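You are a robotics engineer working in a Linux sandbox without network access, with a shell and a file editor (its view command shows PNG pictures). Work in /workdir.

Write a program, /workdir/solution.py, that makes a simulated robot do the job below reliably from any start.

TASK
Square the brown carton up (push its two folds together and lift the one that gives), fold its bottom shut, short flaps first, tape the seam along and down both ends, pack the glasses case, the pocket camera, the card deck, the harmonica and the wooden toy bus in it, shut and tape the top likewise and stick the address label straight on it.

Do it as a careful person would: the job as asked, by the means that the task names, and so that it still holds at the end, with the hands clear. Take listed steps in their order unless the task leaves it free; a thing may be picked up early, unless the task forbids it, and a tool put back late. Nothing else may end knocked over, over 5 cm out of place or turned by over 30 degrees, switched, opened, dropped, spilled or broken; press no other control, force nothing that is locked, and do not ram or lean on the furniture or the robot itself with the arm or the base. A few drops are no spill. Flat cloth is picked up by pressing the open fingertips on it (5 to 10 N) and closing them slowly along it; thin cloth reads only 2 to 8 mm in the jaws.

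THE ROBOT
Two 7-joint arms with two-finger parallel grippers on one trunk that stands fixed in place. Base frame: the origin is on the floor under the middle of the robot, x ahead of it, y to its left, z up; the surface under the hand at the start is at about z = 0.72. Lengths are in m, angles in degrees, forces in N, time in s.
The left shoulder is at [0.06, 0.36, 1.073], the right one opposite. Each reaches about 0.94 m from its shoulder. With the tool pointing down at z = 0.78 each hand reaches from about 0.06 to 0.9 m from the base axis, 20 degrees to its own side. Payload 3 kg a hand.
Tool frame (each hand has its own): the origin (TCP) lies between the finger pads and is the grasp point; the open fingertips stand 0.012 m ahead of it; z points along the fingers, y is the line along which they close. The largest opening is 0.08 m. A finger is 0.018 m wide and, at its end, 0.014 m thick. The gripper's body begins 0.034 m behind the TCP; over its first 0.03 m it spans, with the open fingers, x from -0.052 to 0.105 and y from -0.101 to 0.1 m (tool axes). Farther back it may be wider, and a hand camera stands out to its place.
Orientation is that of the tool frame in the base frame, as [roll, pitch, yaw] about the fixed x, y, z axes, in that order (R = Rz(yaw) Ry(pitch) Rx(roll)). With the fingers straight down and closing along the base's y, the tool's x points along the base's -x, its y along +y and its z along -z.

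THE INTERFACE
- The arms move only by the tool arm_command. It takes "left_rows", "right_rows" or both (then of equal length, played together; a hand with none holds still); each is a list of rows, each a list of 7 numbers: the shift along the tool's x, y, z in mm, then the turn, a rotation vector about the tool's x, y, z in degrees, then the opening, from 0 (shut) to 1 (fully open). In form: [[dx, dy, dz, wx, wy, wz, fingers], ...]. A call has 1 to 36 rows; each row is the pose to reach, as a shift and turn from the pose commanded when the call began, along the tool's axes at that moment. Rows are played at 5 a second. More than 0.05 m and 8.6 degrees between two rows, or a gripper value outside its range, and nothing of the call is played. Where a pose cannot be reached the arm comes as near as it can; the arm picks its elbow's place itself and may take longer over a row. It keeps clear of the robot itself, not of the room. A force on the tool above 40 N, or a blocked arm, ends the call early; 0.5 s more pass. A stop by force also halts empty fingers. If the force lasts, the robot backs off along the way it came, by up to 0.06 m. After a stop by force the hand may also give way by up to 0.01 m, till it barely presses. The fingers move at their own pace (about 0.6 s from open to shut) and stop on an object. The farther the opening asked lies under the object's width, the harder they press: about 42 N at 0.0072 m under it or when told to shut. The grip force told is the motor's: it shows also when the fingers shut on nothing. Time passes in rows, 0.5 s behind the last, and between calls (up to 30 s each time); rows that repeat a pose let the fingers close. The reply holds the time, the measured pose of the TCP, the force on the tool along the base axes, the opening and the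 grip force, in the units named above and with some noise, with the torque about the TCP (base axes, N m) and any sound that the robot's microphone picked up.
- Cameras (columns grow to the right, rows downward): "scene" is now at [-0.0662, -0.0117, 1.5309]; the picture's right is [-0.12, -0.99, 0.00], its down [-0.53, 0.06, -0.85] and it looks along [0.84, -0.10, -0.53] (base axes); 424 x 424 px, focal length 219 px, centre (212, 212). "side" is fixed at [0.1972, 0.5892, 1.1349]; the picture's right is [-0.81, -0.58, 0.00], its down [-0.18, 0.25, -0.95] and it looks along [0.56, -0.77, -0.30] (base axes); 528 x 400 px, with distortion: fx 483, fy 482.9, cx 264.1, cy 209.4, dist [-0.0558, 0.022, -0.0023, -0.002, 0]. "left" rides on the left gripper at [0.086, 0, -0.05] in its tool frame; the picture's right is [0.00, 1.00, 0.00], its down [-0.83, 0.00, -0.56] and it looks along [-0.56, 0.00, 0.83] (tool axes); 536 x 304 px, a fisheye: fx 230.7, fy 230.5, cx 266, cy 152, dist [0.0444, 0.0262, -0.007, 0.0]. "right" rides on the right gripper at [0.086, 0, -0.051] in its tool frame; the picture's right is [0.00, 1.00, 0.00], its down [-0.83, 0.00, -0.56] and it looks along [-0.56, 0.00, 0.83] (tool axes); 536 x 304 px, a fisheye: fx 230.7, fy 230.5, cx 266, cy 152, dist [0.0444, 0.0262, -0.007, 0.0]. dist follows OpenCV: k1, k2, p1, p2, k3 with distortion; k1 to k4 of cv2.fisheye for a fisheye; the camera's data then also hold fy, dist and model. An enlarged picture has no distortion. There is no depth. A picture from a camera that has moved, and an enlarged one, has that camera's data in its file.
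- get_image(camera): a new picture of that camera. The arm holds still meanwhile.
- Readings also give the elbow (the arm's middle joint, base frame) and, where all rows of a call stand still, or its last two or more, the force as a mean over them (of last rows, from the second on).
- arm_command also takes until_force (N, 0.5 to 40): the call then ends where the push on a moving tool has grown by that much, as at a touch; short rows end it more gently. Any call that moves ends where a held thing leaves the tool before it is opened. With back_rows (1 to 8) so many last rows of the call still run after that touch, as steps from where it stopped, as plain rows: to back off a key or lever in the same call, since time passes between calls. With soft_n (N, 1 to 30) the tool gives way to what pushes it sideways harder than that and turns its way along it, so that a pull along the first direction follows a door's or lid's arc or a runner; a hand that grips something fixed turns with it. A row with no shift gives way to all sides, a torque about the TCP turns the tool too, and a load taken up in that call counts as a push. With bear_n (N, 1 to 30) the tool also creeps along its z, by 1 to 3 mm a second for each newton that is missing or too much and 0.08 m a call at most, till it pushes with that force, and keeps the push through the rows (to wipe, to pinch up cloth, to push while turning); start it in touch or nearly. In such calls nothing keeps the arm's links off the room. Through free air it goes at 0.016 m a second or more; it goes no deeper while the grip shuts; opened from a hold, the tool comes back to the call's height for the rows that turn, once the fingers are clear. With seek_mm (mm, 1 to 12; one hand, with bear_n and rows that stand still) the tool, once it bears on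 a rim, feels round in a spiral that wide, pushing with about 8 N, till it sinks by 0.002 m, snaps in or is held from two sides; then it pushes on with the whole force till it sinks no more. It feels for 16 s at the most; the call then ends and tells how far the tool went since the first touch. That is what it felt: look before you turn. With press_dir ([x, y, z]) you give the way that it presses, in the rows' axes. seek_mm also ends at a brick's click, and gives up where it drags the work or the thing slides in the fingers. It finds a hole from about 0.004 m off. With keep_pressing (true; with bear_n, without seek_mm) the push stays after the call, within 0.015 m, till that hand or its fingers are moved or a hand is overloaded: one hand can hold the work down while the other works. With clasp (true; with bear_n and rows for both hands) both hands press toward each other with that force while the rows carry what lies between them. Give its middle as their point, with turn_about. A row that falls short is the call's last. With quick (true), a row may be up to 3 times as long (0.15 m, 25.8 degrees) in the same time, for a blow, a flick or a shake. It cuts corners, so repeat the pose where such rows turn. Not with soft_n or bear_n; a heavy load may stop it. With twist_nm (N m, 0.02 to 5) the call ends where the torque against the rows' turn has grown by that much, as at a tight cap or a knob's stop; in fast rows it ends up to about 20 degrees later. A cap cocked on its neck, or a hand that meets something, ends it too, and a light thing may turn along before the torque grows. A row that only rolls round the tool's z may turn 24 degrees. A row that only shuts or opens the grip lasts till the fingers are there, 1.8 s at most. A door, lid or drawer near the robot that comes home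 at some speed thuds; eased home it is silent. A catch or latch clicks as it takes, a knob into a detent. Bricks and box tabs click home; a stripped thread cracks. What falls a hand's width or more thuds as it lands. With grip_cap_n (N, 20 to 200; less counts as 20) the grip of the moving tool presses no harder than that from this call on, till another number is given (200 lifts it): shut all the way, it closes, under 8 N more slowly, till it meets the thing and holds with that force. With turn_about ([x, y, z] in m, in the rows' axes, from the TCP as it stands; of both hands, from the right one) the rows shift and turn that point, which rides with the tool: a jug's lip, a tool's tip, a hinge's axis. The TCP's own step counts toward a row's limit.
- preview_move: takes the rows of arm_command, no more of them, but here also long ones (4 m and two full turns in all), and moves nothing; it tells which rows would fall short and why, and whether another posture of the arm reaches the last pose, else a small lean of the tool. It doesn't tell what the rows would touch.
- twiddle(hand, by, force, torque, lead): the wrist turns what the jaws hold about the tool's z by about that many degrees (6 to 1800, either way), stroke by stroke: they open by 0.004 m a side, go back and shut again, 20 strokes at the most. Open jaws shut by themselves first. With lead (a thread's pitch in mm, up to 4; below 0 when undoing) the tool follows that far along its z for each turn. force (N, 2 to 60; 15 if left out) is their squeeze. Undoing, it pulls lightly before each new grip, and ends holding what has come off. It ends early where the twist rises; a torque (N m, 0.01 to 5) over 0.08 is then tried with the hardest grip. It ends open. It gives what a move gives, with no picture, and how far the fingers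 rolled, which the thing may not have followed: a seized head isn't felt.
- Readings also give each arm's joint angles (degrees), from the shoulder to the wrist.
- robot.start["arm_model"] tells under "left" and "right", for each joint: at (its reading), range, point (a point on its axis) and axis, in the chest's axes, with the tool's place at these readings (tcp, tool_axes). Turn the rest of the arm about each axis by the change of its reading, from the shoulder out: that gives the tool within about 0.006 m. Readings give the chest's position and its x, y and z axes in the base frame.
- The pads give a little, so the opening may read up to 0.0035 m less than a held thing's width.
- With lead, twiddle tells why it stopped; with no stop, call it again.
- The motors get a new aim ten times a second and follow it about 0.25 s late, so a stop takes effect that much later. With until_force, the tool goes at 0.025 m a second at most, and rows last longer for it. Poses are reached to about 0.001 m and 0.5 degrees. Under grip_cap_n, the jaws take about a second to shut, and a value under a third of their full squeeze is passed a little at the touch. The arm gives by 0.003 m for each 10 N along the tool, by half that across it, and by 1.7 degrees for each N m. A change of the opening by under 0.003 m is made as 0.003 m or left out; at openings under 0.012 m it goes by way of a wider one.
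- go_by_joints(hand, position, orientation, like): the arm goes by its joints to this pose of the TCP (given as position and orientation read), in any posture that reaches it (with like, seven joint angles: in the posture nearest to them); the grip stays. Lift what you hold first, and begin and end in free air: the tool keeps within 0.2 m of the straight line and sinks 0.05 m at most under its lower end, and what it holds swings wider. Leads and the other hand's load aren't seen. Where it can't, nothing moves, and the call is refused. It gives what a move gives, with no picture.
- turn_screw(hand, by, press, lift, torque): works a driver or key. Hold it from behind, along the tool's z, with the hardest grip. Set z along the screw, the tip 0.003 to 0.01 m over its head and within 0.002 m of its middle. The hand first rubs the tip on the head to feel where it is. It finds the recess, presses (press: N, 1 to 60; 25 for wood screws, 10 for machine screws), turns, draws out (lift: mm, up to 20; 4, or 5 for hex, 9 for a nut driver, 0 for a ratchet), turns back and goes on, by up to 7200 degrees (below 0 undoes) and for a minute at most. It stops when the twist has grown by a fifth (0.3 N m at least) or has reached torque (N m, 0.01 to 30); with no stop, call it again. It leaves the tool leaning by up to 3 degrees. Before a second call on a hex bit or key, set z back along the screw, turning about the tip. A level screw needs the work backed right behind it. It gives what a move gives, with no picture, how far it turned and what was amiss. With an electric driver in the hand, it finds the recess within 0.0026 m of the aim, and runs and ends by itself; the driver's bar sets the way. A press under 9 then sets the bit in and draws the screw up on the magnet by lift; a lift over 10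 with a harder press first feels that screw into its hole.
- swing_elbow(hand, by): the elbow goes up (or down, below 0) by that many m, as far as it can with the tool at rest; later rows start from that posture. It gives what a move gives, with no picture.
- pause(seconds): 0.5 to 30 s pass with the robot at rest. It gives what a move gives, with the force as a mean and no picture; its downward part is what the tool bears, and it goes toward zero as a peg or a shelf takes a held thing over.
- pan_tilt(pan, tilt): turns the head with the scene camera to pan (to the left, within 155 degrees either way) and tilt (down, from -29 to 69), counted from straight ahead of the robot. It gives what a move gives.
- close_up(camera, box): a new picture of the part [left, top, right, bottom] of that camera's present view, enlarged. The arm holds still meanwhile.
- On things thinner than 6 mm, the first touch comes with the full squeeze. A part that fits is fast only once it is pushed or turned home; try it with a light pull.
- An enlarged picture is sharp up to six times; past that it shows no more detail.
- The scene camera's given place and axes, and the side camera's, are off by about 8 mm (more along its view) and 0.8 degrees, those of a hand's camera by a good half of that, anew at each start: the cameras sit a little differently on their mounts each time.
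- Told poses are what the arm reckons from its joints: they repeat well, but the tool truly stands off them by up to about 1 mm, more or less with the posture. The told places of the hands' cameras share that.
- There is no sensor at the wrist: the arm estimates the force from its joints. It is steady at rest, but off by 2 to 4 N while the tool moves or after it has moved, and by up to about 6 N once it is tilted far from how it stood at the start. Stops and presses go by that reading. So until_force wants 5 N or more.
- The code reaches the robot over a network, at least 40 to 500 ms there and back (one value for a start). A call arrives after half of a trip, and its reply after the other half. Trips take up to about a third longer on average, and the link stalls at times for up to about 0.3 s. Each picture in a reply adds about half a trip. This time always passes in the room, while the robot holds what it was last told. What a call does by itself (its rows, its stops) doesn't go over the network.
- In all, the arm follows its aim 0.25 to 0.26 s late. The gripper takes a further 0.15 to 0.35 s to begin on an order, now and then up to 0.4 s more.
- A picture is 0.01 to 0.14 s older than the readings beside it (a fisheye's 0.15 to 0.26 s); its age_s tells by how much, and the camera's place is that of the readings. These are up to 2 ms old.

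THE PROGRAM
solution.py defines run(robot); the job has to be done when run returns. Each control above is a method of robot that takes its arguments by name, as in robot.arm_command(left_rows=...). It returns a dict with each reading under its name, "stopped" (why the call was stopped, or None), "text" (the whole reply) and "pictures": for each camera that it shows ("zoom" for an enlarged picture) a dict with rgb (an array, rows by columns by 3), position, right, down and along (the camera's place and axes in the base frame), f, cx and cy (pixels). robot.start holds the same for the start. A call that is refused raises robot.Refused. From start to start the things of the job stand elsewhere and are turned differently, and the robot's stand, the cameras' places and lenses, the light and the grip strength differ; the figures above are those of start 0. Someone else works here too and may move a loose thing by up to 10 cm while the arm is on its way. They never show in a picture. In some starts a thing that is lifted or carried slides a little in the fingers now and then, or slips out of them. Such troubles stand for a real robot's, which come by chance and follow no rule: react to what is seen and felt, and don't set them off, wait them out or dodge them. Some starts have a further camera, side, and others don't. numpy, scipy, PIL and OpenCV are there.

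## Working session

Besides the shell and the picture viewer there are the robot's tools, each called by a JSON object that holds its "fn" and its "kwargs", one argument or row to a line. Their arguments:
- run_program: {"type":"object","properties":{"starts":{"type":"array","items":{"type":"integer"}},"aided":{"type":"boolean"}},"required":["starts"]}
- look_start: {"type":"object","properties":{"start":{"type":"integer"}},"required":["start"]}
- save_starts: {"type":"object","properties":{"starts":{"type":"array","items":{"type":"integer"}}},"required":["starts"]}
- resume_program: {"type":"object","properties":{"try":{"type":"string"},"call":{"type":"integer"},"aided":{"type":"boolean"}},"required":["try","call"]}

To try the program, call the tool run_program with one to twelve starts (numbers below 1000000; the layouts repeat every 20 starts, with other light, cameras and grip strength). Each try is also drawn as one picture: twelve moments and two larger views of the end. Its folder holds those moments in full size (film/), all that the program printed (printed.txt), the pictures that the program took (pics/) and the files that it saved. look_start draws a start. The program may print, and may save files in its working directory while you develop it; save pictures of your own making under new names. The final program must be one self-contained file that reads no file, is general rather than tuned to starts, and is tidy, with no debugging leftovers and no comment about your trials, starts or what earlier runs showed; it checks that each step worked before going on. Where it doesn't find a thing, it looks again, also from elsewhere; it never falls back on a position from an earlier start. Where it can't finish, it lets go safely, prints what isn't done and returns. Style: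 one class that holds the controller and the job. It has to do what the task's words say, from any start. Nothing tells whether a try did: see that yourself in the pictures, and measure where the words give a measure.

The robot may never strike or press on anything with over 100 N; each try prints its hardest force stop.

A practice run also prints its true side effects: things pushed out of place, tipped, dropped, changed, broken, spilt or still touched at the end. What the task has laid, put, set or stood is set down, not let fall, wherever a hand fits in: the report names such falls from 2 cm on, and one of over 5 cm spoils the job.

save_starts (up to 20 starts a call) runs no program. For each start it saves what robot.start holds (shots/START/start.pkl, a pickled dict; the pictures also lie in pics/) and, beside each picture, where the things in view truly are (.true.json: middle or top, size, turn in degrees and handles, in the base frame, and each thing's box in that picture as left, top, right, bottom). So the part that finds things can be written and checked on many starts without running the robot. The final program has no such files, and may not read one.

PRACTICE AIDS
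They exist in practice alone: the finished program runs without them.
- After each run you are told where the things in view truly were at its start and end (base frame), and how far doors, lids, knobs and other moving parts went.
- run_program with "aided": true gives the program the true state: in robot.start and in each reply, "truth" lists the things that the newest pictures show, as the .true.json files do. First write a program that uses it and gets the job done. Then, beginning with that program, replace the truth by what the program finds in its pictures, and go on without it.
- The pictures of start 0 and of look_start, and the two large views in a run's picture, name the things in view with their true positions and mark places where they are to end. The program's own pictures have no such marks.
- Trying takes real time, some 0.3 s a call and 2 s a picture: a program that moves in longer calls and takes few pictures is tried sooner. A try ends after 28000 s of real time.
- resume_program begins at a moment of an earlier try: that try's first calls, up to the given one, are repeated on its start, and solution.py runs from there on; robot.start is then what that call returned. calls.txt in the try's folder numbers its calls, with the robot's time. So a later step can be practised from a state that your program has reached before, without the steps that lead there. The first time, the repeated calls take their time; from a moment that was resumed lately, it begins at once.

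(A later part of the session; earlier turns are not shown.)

```bash
cd /workdir; cat w/t26.py; cat w/lib.py
```

```text
exec(open('/workdir/w/lib.py').read())
ims=[]
for d in sys.argv[1:]:
  for f in sorted(glob.glob('/workdir/runs/'+d+'/v*_held.pkl')):
    D=load(f); hand=D['views'][0]['hands']['right']; model=lambda values: [placed(held_label(values), *hand[:2])]
    R=[fit(D['views'], model, (0, 0, turn, 6, 2),(0.005, 0.005, 6, 6, 6), (0.012, 0.008, 0.005, 0.003, 0.002), plain=1.0) for turn in (0,-10,10,-20,20)]
    seat,share=max(R,key=lambda r:r[1]); print(d,seat,share,[(round(r[0][2],1),round(r[1],2)) for r in R])
    for v in D['views']: ims.append(draw(v,model(seat),s=2 if v['camera']=='left' else 1,crop=70))
sheet(ims,4,w=380)
import pickle,glob,sys,time,warnings
warnings.filterwarnings('ignore')
for _f in sorted(glob.glob('/workdir/w/src/[a-d]_*.py')): exec(compile(open(_f).read(),_f,'exec'))
np.set_printoptions(precision=4,suppress=True,linewidth=180)
def things(t):
    t=t or []; t=t['things'] if isinstance(t,dict) else t
    return {x['name']:x for x in t}
def draw(view,solids,others=(),s=2,crop=None,g=0.8,polarity=1,plain=0.3):
    im=cv2.resize((255*(view['rgb']/255)**g).astype(np.uint8),None,fx=s,fy=s,interpolation=cv2.INTER_CUBIC)
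    L=outline(view,solids,others)
    if len(L['points']):
        px=(project(view,L['points'])+0.5)*s-0.5
        for p in px: cv2.circle(im,tuple(int(x) for x in np.round(p)),1,(0,255,255),-1)
        if crop:
            lo=np.maximum(px.min(0)-crop,0).astype(int); hi=(px.max(0)+crop).astype(int); im=im[lo[1]:hi[1],lo[0]:hi[0]]
    return im
def sheet(ims,cols,w=None,out='/workdir/w/v.png'):
    if w: ims=[cv2.resize(i,None,fx=w/max(i.shape[:2]),fy=w/max(i.shape[:2]),interpolation=cv2.INTER_AREA) for i in ims]
    rows=[ims[i:i+cols] for i in range(0,len(ims),cols)]
    R=[np.hstack([np.pad(i,((0,max(j.shape[0] for j in r)-i.shape[0]+2),(0,2),(0,0))) for i in r]) for r in rows]
    W=max(r.shape[1] for r in R); M=np.vstack([np.pad(r,((0,0),(0,W-r.shape[1]),(0,0))) for r in R]); cv2.imwrite(out,M[...,::-1]); print(M.shape)
def ortho(view,c,reach,z,cell=0.0005,tick=0.01,g=0.8):
    grid,P=plan_of([view],c,reach,z,lambda v:[v['green']],cell); im=lookup(view['rgb'],project(view,grid)); im=np.ascontiguousarray((255*(im/255)**g).astype(np.uint8)[::-1,::-1])
    H,W=im.shape[:2]; x1,y1=grid[-1,-1,:2]
    for x in np.arange(-40,41)*tick:
        for y in np.arange(-60,61)*tick:
            r,k=int(round((x1-c[0]-x)/cell)),int(round((y1-c[1]-y)/cell))
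            if 0<=r<H and 0<=k<W:
                im[r,k]=(0,255,255)
                if round(x/tick)%5==0 and round(y/tick)%5==0: cv2.circle(im,(k,r),2,(255,0,255),-1)
    return im
def load(f):
    D=pickle.load(open(f,'rb'))
    for v in D['views']:
        v['green']=make_view(v['camera'],dict(rgb=v['rgb'],position=v['eye'],right=v['axes'][:,0],down=v['axes'][:,1],along=v['axes'][:,2],f=1,cx=0,cy=0))['green']; v['rgb']=v['rgb'].astype(np.float32)
    D['T']={}
    for v in D['views']: D['T'].update(v['truth'])
    D['file']=f.split('runs/')[-1]
    return D
def log(*a): pass
exec('NAMES ='+open('/workdir/w/dev.py').read().split('NAMES =')[1].split('\n')[0])
exec('def true_place'+open('/workdir/w/dev.py').read().split('def true_place')[1].split('class Dev')[0])
```

```bash
cd /workdir; sed -n 925,1050p w/src/d_job.py; sed -n 1,64p w/src/d_job.py; sed -n 186,300p w/src/d_job.py
```

```text
        base = self.floor + (2 * CARD if good["tip"] else CARD + good["laid"] - good["grasp"])
        top = at(self.carton, base + good["size"][2]) - along * np.sign(good["tip"]) * 0.081
        if patch(view, colour_layer(view, good["colour"]), top, along * 0.008, across * 0.03) > 0.1:
            return True
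        _, share = fit([view], lambda place: thing_bodies(name, place, base), at(top, self.carton[2] + 90),
                       (0.01, 0.01, 5), (0.01, 0.006, 0.004, 0.0025), plain=1.0)
        return good["colour"] == "grey" and share > 0.78

    # The label.

    def stick_label(self):
        def attempt():
            if not self.pinched:
                self.peel_label()
            self.lay_label(self.see_held_label())

        self.until(lambda: self.labelled, attempt, lambda: self.pinched or self.see_label(), tries=4)

    def label_centre(self):
        along, across = self.face(0)
        return self.crease(CREASE_LONG + CARD / 2) - along * 0.035 + across * 0.04

    def label_finger(self, offset, aside, lean):
        """The left fingertips on the laid label, coming from as far behind it as the arm reaches."""
        along, across = self.face(0)
        point = self.label_centre() + along * offset + across * aside
        poses = [touching(point, UP, grasp_turn(self.carton[2] + skew, lean)) for skew in range(95, 126, 2)]
        return next((pose for pose in poses if stretch("left", *pose[:2]) < 0.703), poses[-1])

    def label_pose(self, hinge, direction, angle, gap, depth=0.019):
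        """The right hand with its lower finger under the label's end, bent up by an angle about a hinge."""
        turn = rz(direction) @ ry(-33) @ rz(90) @ DOWN
        edge = (hinge + (UP * sin(angle) - heading(direction) * cos(angle)) * LABEL_LENGTH / 3
                - heading(direction + 90) * LABEL_PINCH)
        return edge + turn[:, 2] * (depth - 0.012) + turn[:, 1] * np.sign(turn[2, 1]) * gap / 2, turn, gap / 0.08

    def peel_label(self):
        """Get a finger under the label's free end, bend it up, pinch it and lift the label off."""
        def pose(angle=0.0, gap=0.04):
            place = self.places["label"]
            hinge = at(place, self.floor + LABEL_HEIGHT) - heading(place[2]) * (LABEL_LENGTH / 6)
            return self.label_pose(hinge, place[2], angle, gap, 0.017)

        def lookout(place):
            return at(place, self.floor + 0.27) - [0.03, 0, 0], grasp_turn(45, 8), 1.0

        self.move(left=self.parked("left"))
        self.approach("right", "label", lookout, pose, 0.12)
        back = heading(self.places["label"][2]) * -0.012
        self.move(right=moved(pose(), back + UP * 0.04))
        self.move(right=moved(pose(), back - UP * 0.004), step=0.01, until_force=10)
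        self.move(right=moved(pose(), UP * -0.004), step=0.004)
        self.move(right=[pose(angle, np.interp(angle, [0, 30, 57], [0.04, 0.025, 0.013]))
                         for angle in np.linspace(0, 57, 11)])
        self.pinched = True
        with suppress(RuntimeError):
            self.move(right=[pose(57, gap) for gap in (0.009, 0.005, 0.002, 0, 0)], grip_cap_n=20)
        self.set_fingers("right", 0.0, 3)
        self.shift("right", UP * 0.04, step=0.005)
        self.shift("right", [-0.03, 0, 0.12], step=0.012)

    def see_held_label(self):
        """Show the label to the left hand and the head; returns how it sits in the fingers (see held_label)."""
        hinge = self.crease() + UP * 0.13
        self.move(within_reach("left", (hinge + [0.05, 0.16, 0.04], grasp_turn(-98, -32), 1.0)),
                  self.label_pose(hinge, 40, 57, 0.0))
        self.settle()
        views, hand = [self.look("left"), self.look("scene", hinge, 0.3)], self.measured("right")
        seat, share = max((fit(views, lambda values: [placed(held_label(values), *hand[:2])], (0, 0, turn, 6, 2),
                               (0.005, 0.005, 6, 6, 6), (0.012, 0.008, 0.005, 0.003, 0.002), plain=1.0)
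                           for turn in (0, -10, 10, -20, 20)), key=lambda result: result[1])
        if share < 0.6:
            self.pinched = False
            raise RuntimeError("the label is not in the fingers")
        return seat

    def lay_label(self, seat):
        """Lay the label along one top flap, far end first, and press it down all over."""
        along, across = self.face(0)
        centre = self.label_centre()

        def pose(angle, gap=0.0):
            hinge = (centre + along * LABEL_LENGTH / 2 + UP * 0.001
                     + (UP * sin(angle) - along * cos(angle)) * LABEL_LENGTH * 2 / 3)
            position, turn, opening = self.label_pose(hinge, self.carton[2], 57, gap)
            turn = turn @ ry(-seat[2])
            return position - turn @ [seat[0], 0, seat[1]], turn, opening

        self.move(self.parked("left"), moved(pose(65), UP * 0.04))
        self.move(right=moved(pose(65), UP * 0.01), step=0.01)
        self.move(right=[pose(angle) for angle in np.linspace(65, 0, 15)])
        hold = self.label_finger(0.033, 0.024, 72)
        self.move(left=[moved(hold, across * 0.08 + UP * 0.1), moved(hold, UP * 0.02)])
        self.bear_down("left", hold, 7)
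        self.pinched = False
        self.move(right=[pose(0, gap) for gap in (0.013, 0.013, 0.013, 0.02, 0.02)])
        self.shift("right", self.pose["right"][1][:, 2] * -0.04, step=0.004)
        self.move(right=[moved(self.pose["right"], [0, -0.1, 0.08]), self.parked("right")])
        for offset in (0.038, 0.0, -0.038):
            press = self.label_finger(offset, 0.0, 45)
            self.move(left=[moved(self.pose["left"], UP * 0.025), moved(press, UP * 0.025)])
            self.bear_down("left", press, 9)
        self.shift("left", UP * 0.06)

    def see_label(self):
        """Look whether the label lies on its flap from end to end (it is paler than the other), and how straight."""
        views, (along, across) = self.see_carton()[:2], self.face(0)
        pale = np.mean([[[patch(view, colour_layer(view, "grey"), self.label_centre() + along * offset - across * aside,
                                along * 0.012, across * 0.012) for offset in (-0.038, 0, 0.038)]
                         for aside in (0.0, 0.095)] for view in views], 0)
        self.labelled = (pale[0] - pale[1]).min() > 0.25
        if self.labelled:
            centre = self.label_centre()
            place, _ = fit(views, lambda values: thing_bodies("label", values, centre[2] - LABEL_HEIGHT),
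                           at(centre, self.carton[2]), (0.01, 0.01, 5), (0.012, 0.008, 0.005, 0.003), plain=1.0)
            print("The label lies %.1f degrees off the carton's length." % abs(place[2] - self.carton[2]))


def run(robot):
    CartonJob(robot).run()


# --------------------------------------------------------------------------------------------- job

class CartonJob:
    """Drives both arms through the job and looks at the work before and after each step."""

    def __init__(self, robot):
        self.robot, self.reading, self.sounds = robot, robot.start, []
        self.pose = {hand: self.measured(hand) for hand in HANDS}
        self.camera_error = {camera: np.zeros(6) for camera in CAMERAS}
        self.scene = self.board = self.carton = self.last_seen = self.load = self.gun_home = None
        self.floor, self.form, self.places, self.packed, self.stopped_grasps = 0.72, "lying", {}, [], []
        self.taped = self.over_carton = self.pinched = self.labelled = False
        self.gun_slide, self.far_skew, self.roller = 0.0, 0.0, np.zeros(4)

    def steps(self):
        return [("find the work", self.survey),
                ("square the carton up", self.square_up),
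                ("stand it bottom up", self.stand_up),
                ("fold the short bottom flaps", self.fold_short_flaps),
                ("turn it for taping", lambda: self.turn_to(TAPE_PLACE)),
                ("fold the long bottom flaps", self.fold_long_flaps),
                ("tape the bottom", self.tape_seam),
                ("set it upright", self.turn_over),
                ("spread its long flaps", self.spread_long_flaps),
                ("turn it for packing", lambda: self.turn_to(PACK_PLACE)),
                *[("pack the " + name, lambda name=name: self.pack(name)) for name in GOODS],
                ("fold the short top flaps", self.fold_short_flaps),
                ("turn it for taping", lambda: self.turn_to(TAPE_PLACE)),
                ("fold the long top flaps", self.fold_long_flaps),
                ("tape the top", self.tape_seam),
                ("stick the label on", self.stick_label),
                ("take the hands away", self.park)]

    def run(self):
        steps = self.steps()
        for number, (_, step) in enumerate(steps):
            try:
                step()
            except Exception as trouble:
                print("Gave up (%s). Not done: %s." % (trouble, "; ".join(name for name, _ in steps[number:])))
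                self.pinched = False
                self.back_off()
                return
        print("The carton is packed, taped and labelled.")

    def until(self, done, act, look=None, tries=3):
        """Act and look till the work is done; an attempt that meets trouble is broken off."""
        reason = "it didn't work"
        for _ in range(tries):
            if done():
                return
            try:
                act()
            except (RuntimeError, self.robot.Refused) as trouble:
                reason = trouble
                print("Trying again:", trouble)
                self.back_off()
            (look or self.see_carton)()
        if not done():
            raise RuntimeError(reason)

    # Motion. A pose is the TCP's position, the tool's axes and the opening from 0 to 1.
            self.move_hand(hand, [within_reach(hand, moved(pose, UP * 0.24, 0.0)), moved(pose, UP * 0.1, 0.0)])
        self.move_hand(hand, moved(pose, UP * 0.03, 0.0), step=0.015)
        self.lower(hand, moved(pose, UP * 0.001, 0.0), 0.025)
        self.set_fingers(hand, pose[2])
        self.load, self.places[name] = None, place
        self.shift(hand, UP * 0.08)

    def back_off(self):
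        """Put a load back where it was taken; ease the fingers open, draw each hand back and lift it.

        A pinched label stays in the fingers, since it can't be picked up again.
        """
        for hand in HANDS:
            with suppress(RuntimeError, self.robot.Refused):
                self.wait()
                if self.load and self.load[0] == hand and self.gap(hand) > 0.008:
                    if np.linalg.norm(self.pose[hand][0][:2] - self.load[3][0][:2]) > 0.02:
                        rise = np.clip(self.floor + 0.4 - self.pose[hand][0][2], 0.1, 0.2)
                        self.move_hand(hand, within_reach(hand, moved(self.pose[hand], UP * rise, 0.0)), step=0.02)
                        self.raise_elbow(hand)
                    self.set_down(*self.load)
            for stage in range(3):
                position, turn, opening = self.pose[hand]
                eased = 0.0 if self.pinched and hand == "right" else min(1.0, self.gap(hand) / 0.08 + 0.12)
                target = [(position, turn, eased),
                          (position - turn[:, 2] * 0.04, turn, opening),
                          (at(position, max(position[2], self.carton_top() + 0.06)), turn, opening)][stage]
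                with suppress(RuntimeError, self.robot.Refused):
                    self.move_hand(hand, [target] * 3, step=0.02)
        self.load = None

    # Looking.

    def look(self, camera, centre=None, size=None):
        """A calibrated view, without the hands; the scene camera's is enlarged to a size about a centre."""
        if centre is None:
            picture = self.robot.get_image(camera=camera)["pictures"][camera]
        else:
            half = size / 2 * self.scene["focal"][0] / np.linalg.norm(centre - self.scene["eye"])
            box = np.clip(np.tile(project(self.scene, centre), 2) + [-half, -half, half, half], 0,
                          min(self.scene["green"].shape))
            picture = self.robot.close_up(camera=camera, box=[int(v) for v in box])["pictures"]["zoom"]
        view = corrected(make_view(camera, picture), self.camera_error[camera])
        for hand in HANDS:
            position, turn, opening = self.measured(hand)
            view["blind"] += placed(hand_solids(opening)[:3 if hand == camera else None], position, turn)
            if camera == "scene":
                elbow = np.array(self.reading[hand + "_elbow"])
                forearm = wrist(position, turn, elbow)[0] - elbow
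                view["blind"] += placed([block(0.15, 0.15, -0.05, 0.45, bevel=0.04)], elbow, frame(forearm, UP))
        return view

    def survey(self):
        """Find the board, calibrate the cameras on it and on the flat carton, and find the other things."""
        self.move(*[(at(self.pose[hand][0], 1.08), self.pose[hand][1], 1.0) for hand in HANDS])
        self.move(*[moved(self.parked(hand), [0, 0.08 * SIDE[hand], -0.05]) for hand in HANDS])
        for pan in (-14, 15, -45):
            self.reading = self.robot.pan_tilt(pan=pan, tilt=42)
            self.wait()
            self.scene = self.look("scene")
            views = [self.look("scene", at(0.76 * heading(pan), self.floor), 1.25)]
            self.board = find_board(views, self.floor)
            if self.board is not None:
                break
        else:
            raise RuntimeError("no work board in sight")
        for aside in (0.0, 0.06):
            views += self.look_around(HANDS, aside)
            if self.study(views):
                return
        raise RuntimeError("no flat carton on the board")

    def look_around(self, hands, aside):
        """Views of the whole board from the hands, which keep so much farther from its middle."""
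        views = []
        for x, left, right, z, yaw, tilt in ((0.66, 0.31, -0.24, 1.0, 0, 12), (0.72, 0.33, -0.29, 0.99, -80, 5),
                                             (0.65, 0.31, -0.27, 0.94, 0, 32), (0.69, 0.25, -0.25, 0.98, 75, 18)):
            self.move(**{hand: (np.array([x - aside, self.board[1] + y + aside * SIDE[hand], z + aside]),
                                grasp_turn(yaw * SIDE[hand], tilt), 1.0)
                         for hand, y in zip(HANDS, (left, right)) if hand in hands})
            self.settle()
            views += [self.look(hand) for hand in hands]
        return views

    def study(self, views):
        """Calibrate on the board and the flat carton, and find the other things; returns whether that fitted."""
        board, floor, carton, errors, share = calibrate(views, self.board, self.floor)
        if share > 0.5:
            self.board, self.floor, self.carton, self.camera_error = board, floor, carton, errors
            self.last_seen = self.form, carton.copy()
            self.take_stock([corrected(view, errors[view["camera"]]) for view in views[1:]])
        return share > 0.5

    def take_stock(self, views):
        """Find whatever isn't packed yet, anywhere on the board; returns the names of what was found."""
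        earlier, self.places = self.places, {}
        found = [name for name in THINGS
                 if name not in self.packed and self.find(name, views, self.board, (0.28, 0.56))]
        self.places = {**earlier, **self.places}
        return found

    def find(self, name, views, centre, reach):
        place = find_thing(views, name, centre, reach, self.floor, self.carton_solids() + self.obstacles(name))
        if place is not None:
            self.places[name] = place
        return place is not None

    def search(self, name):
        """Look all over the board with the free hands, then from other places; returns whether a thing is there."""
        hands = [hand for hand in HANDS if self.force(hand)[2] < 8]
        for aside in (0.0, 0.06):
            self.move(**{hand: self.raised(hand, self.floor + 0.27) for hand in hands})
            if name in self.take_stock(self.look_around(hands, aside)):
                return True
        return False
```

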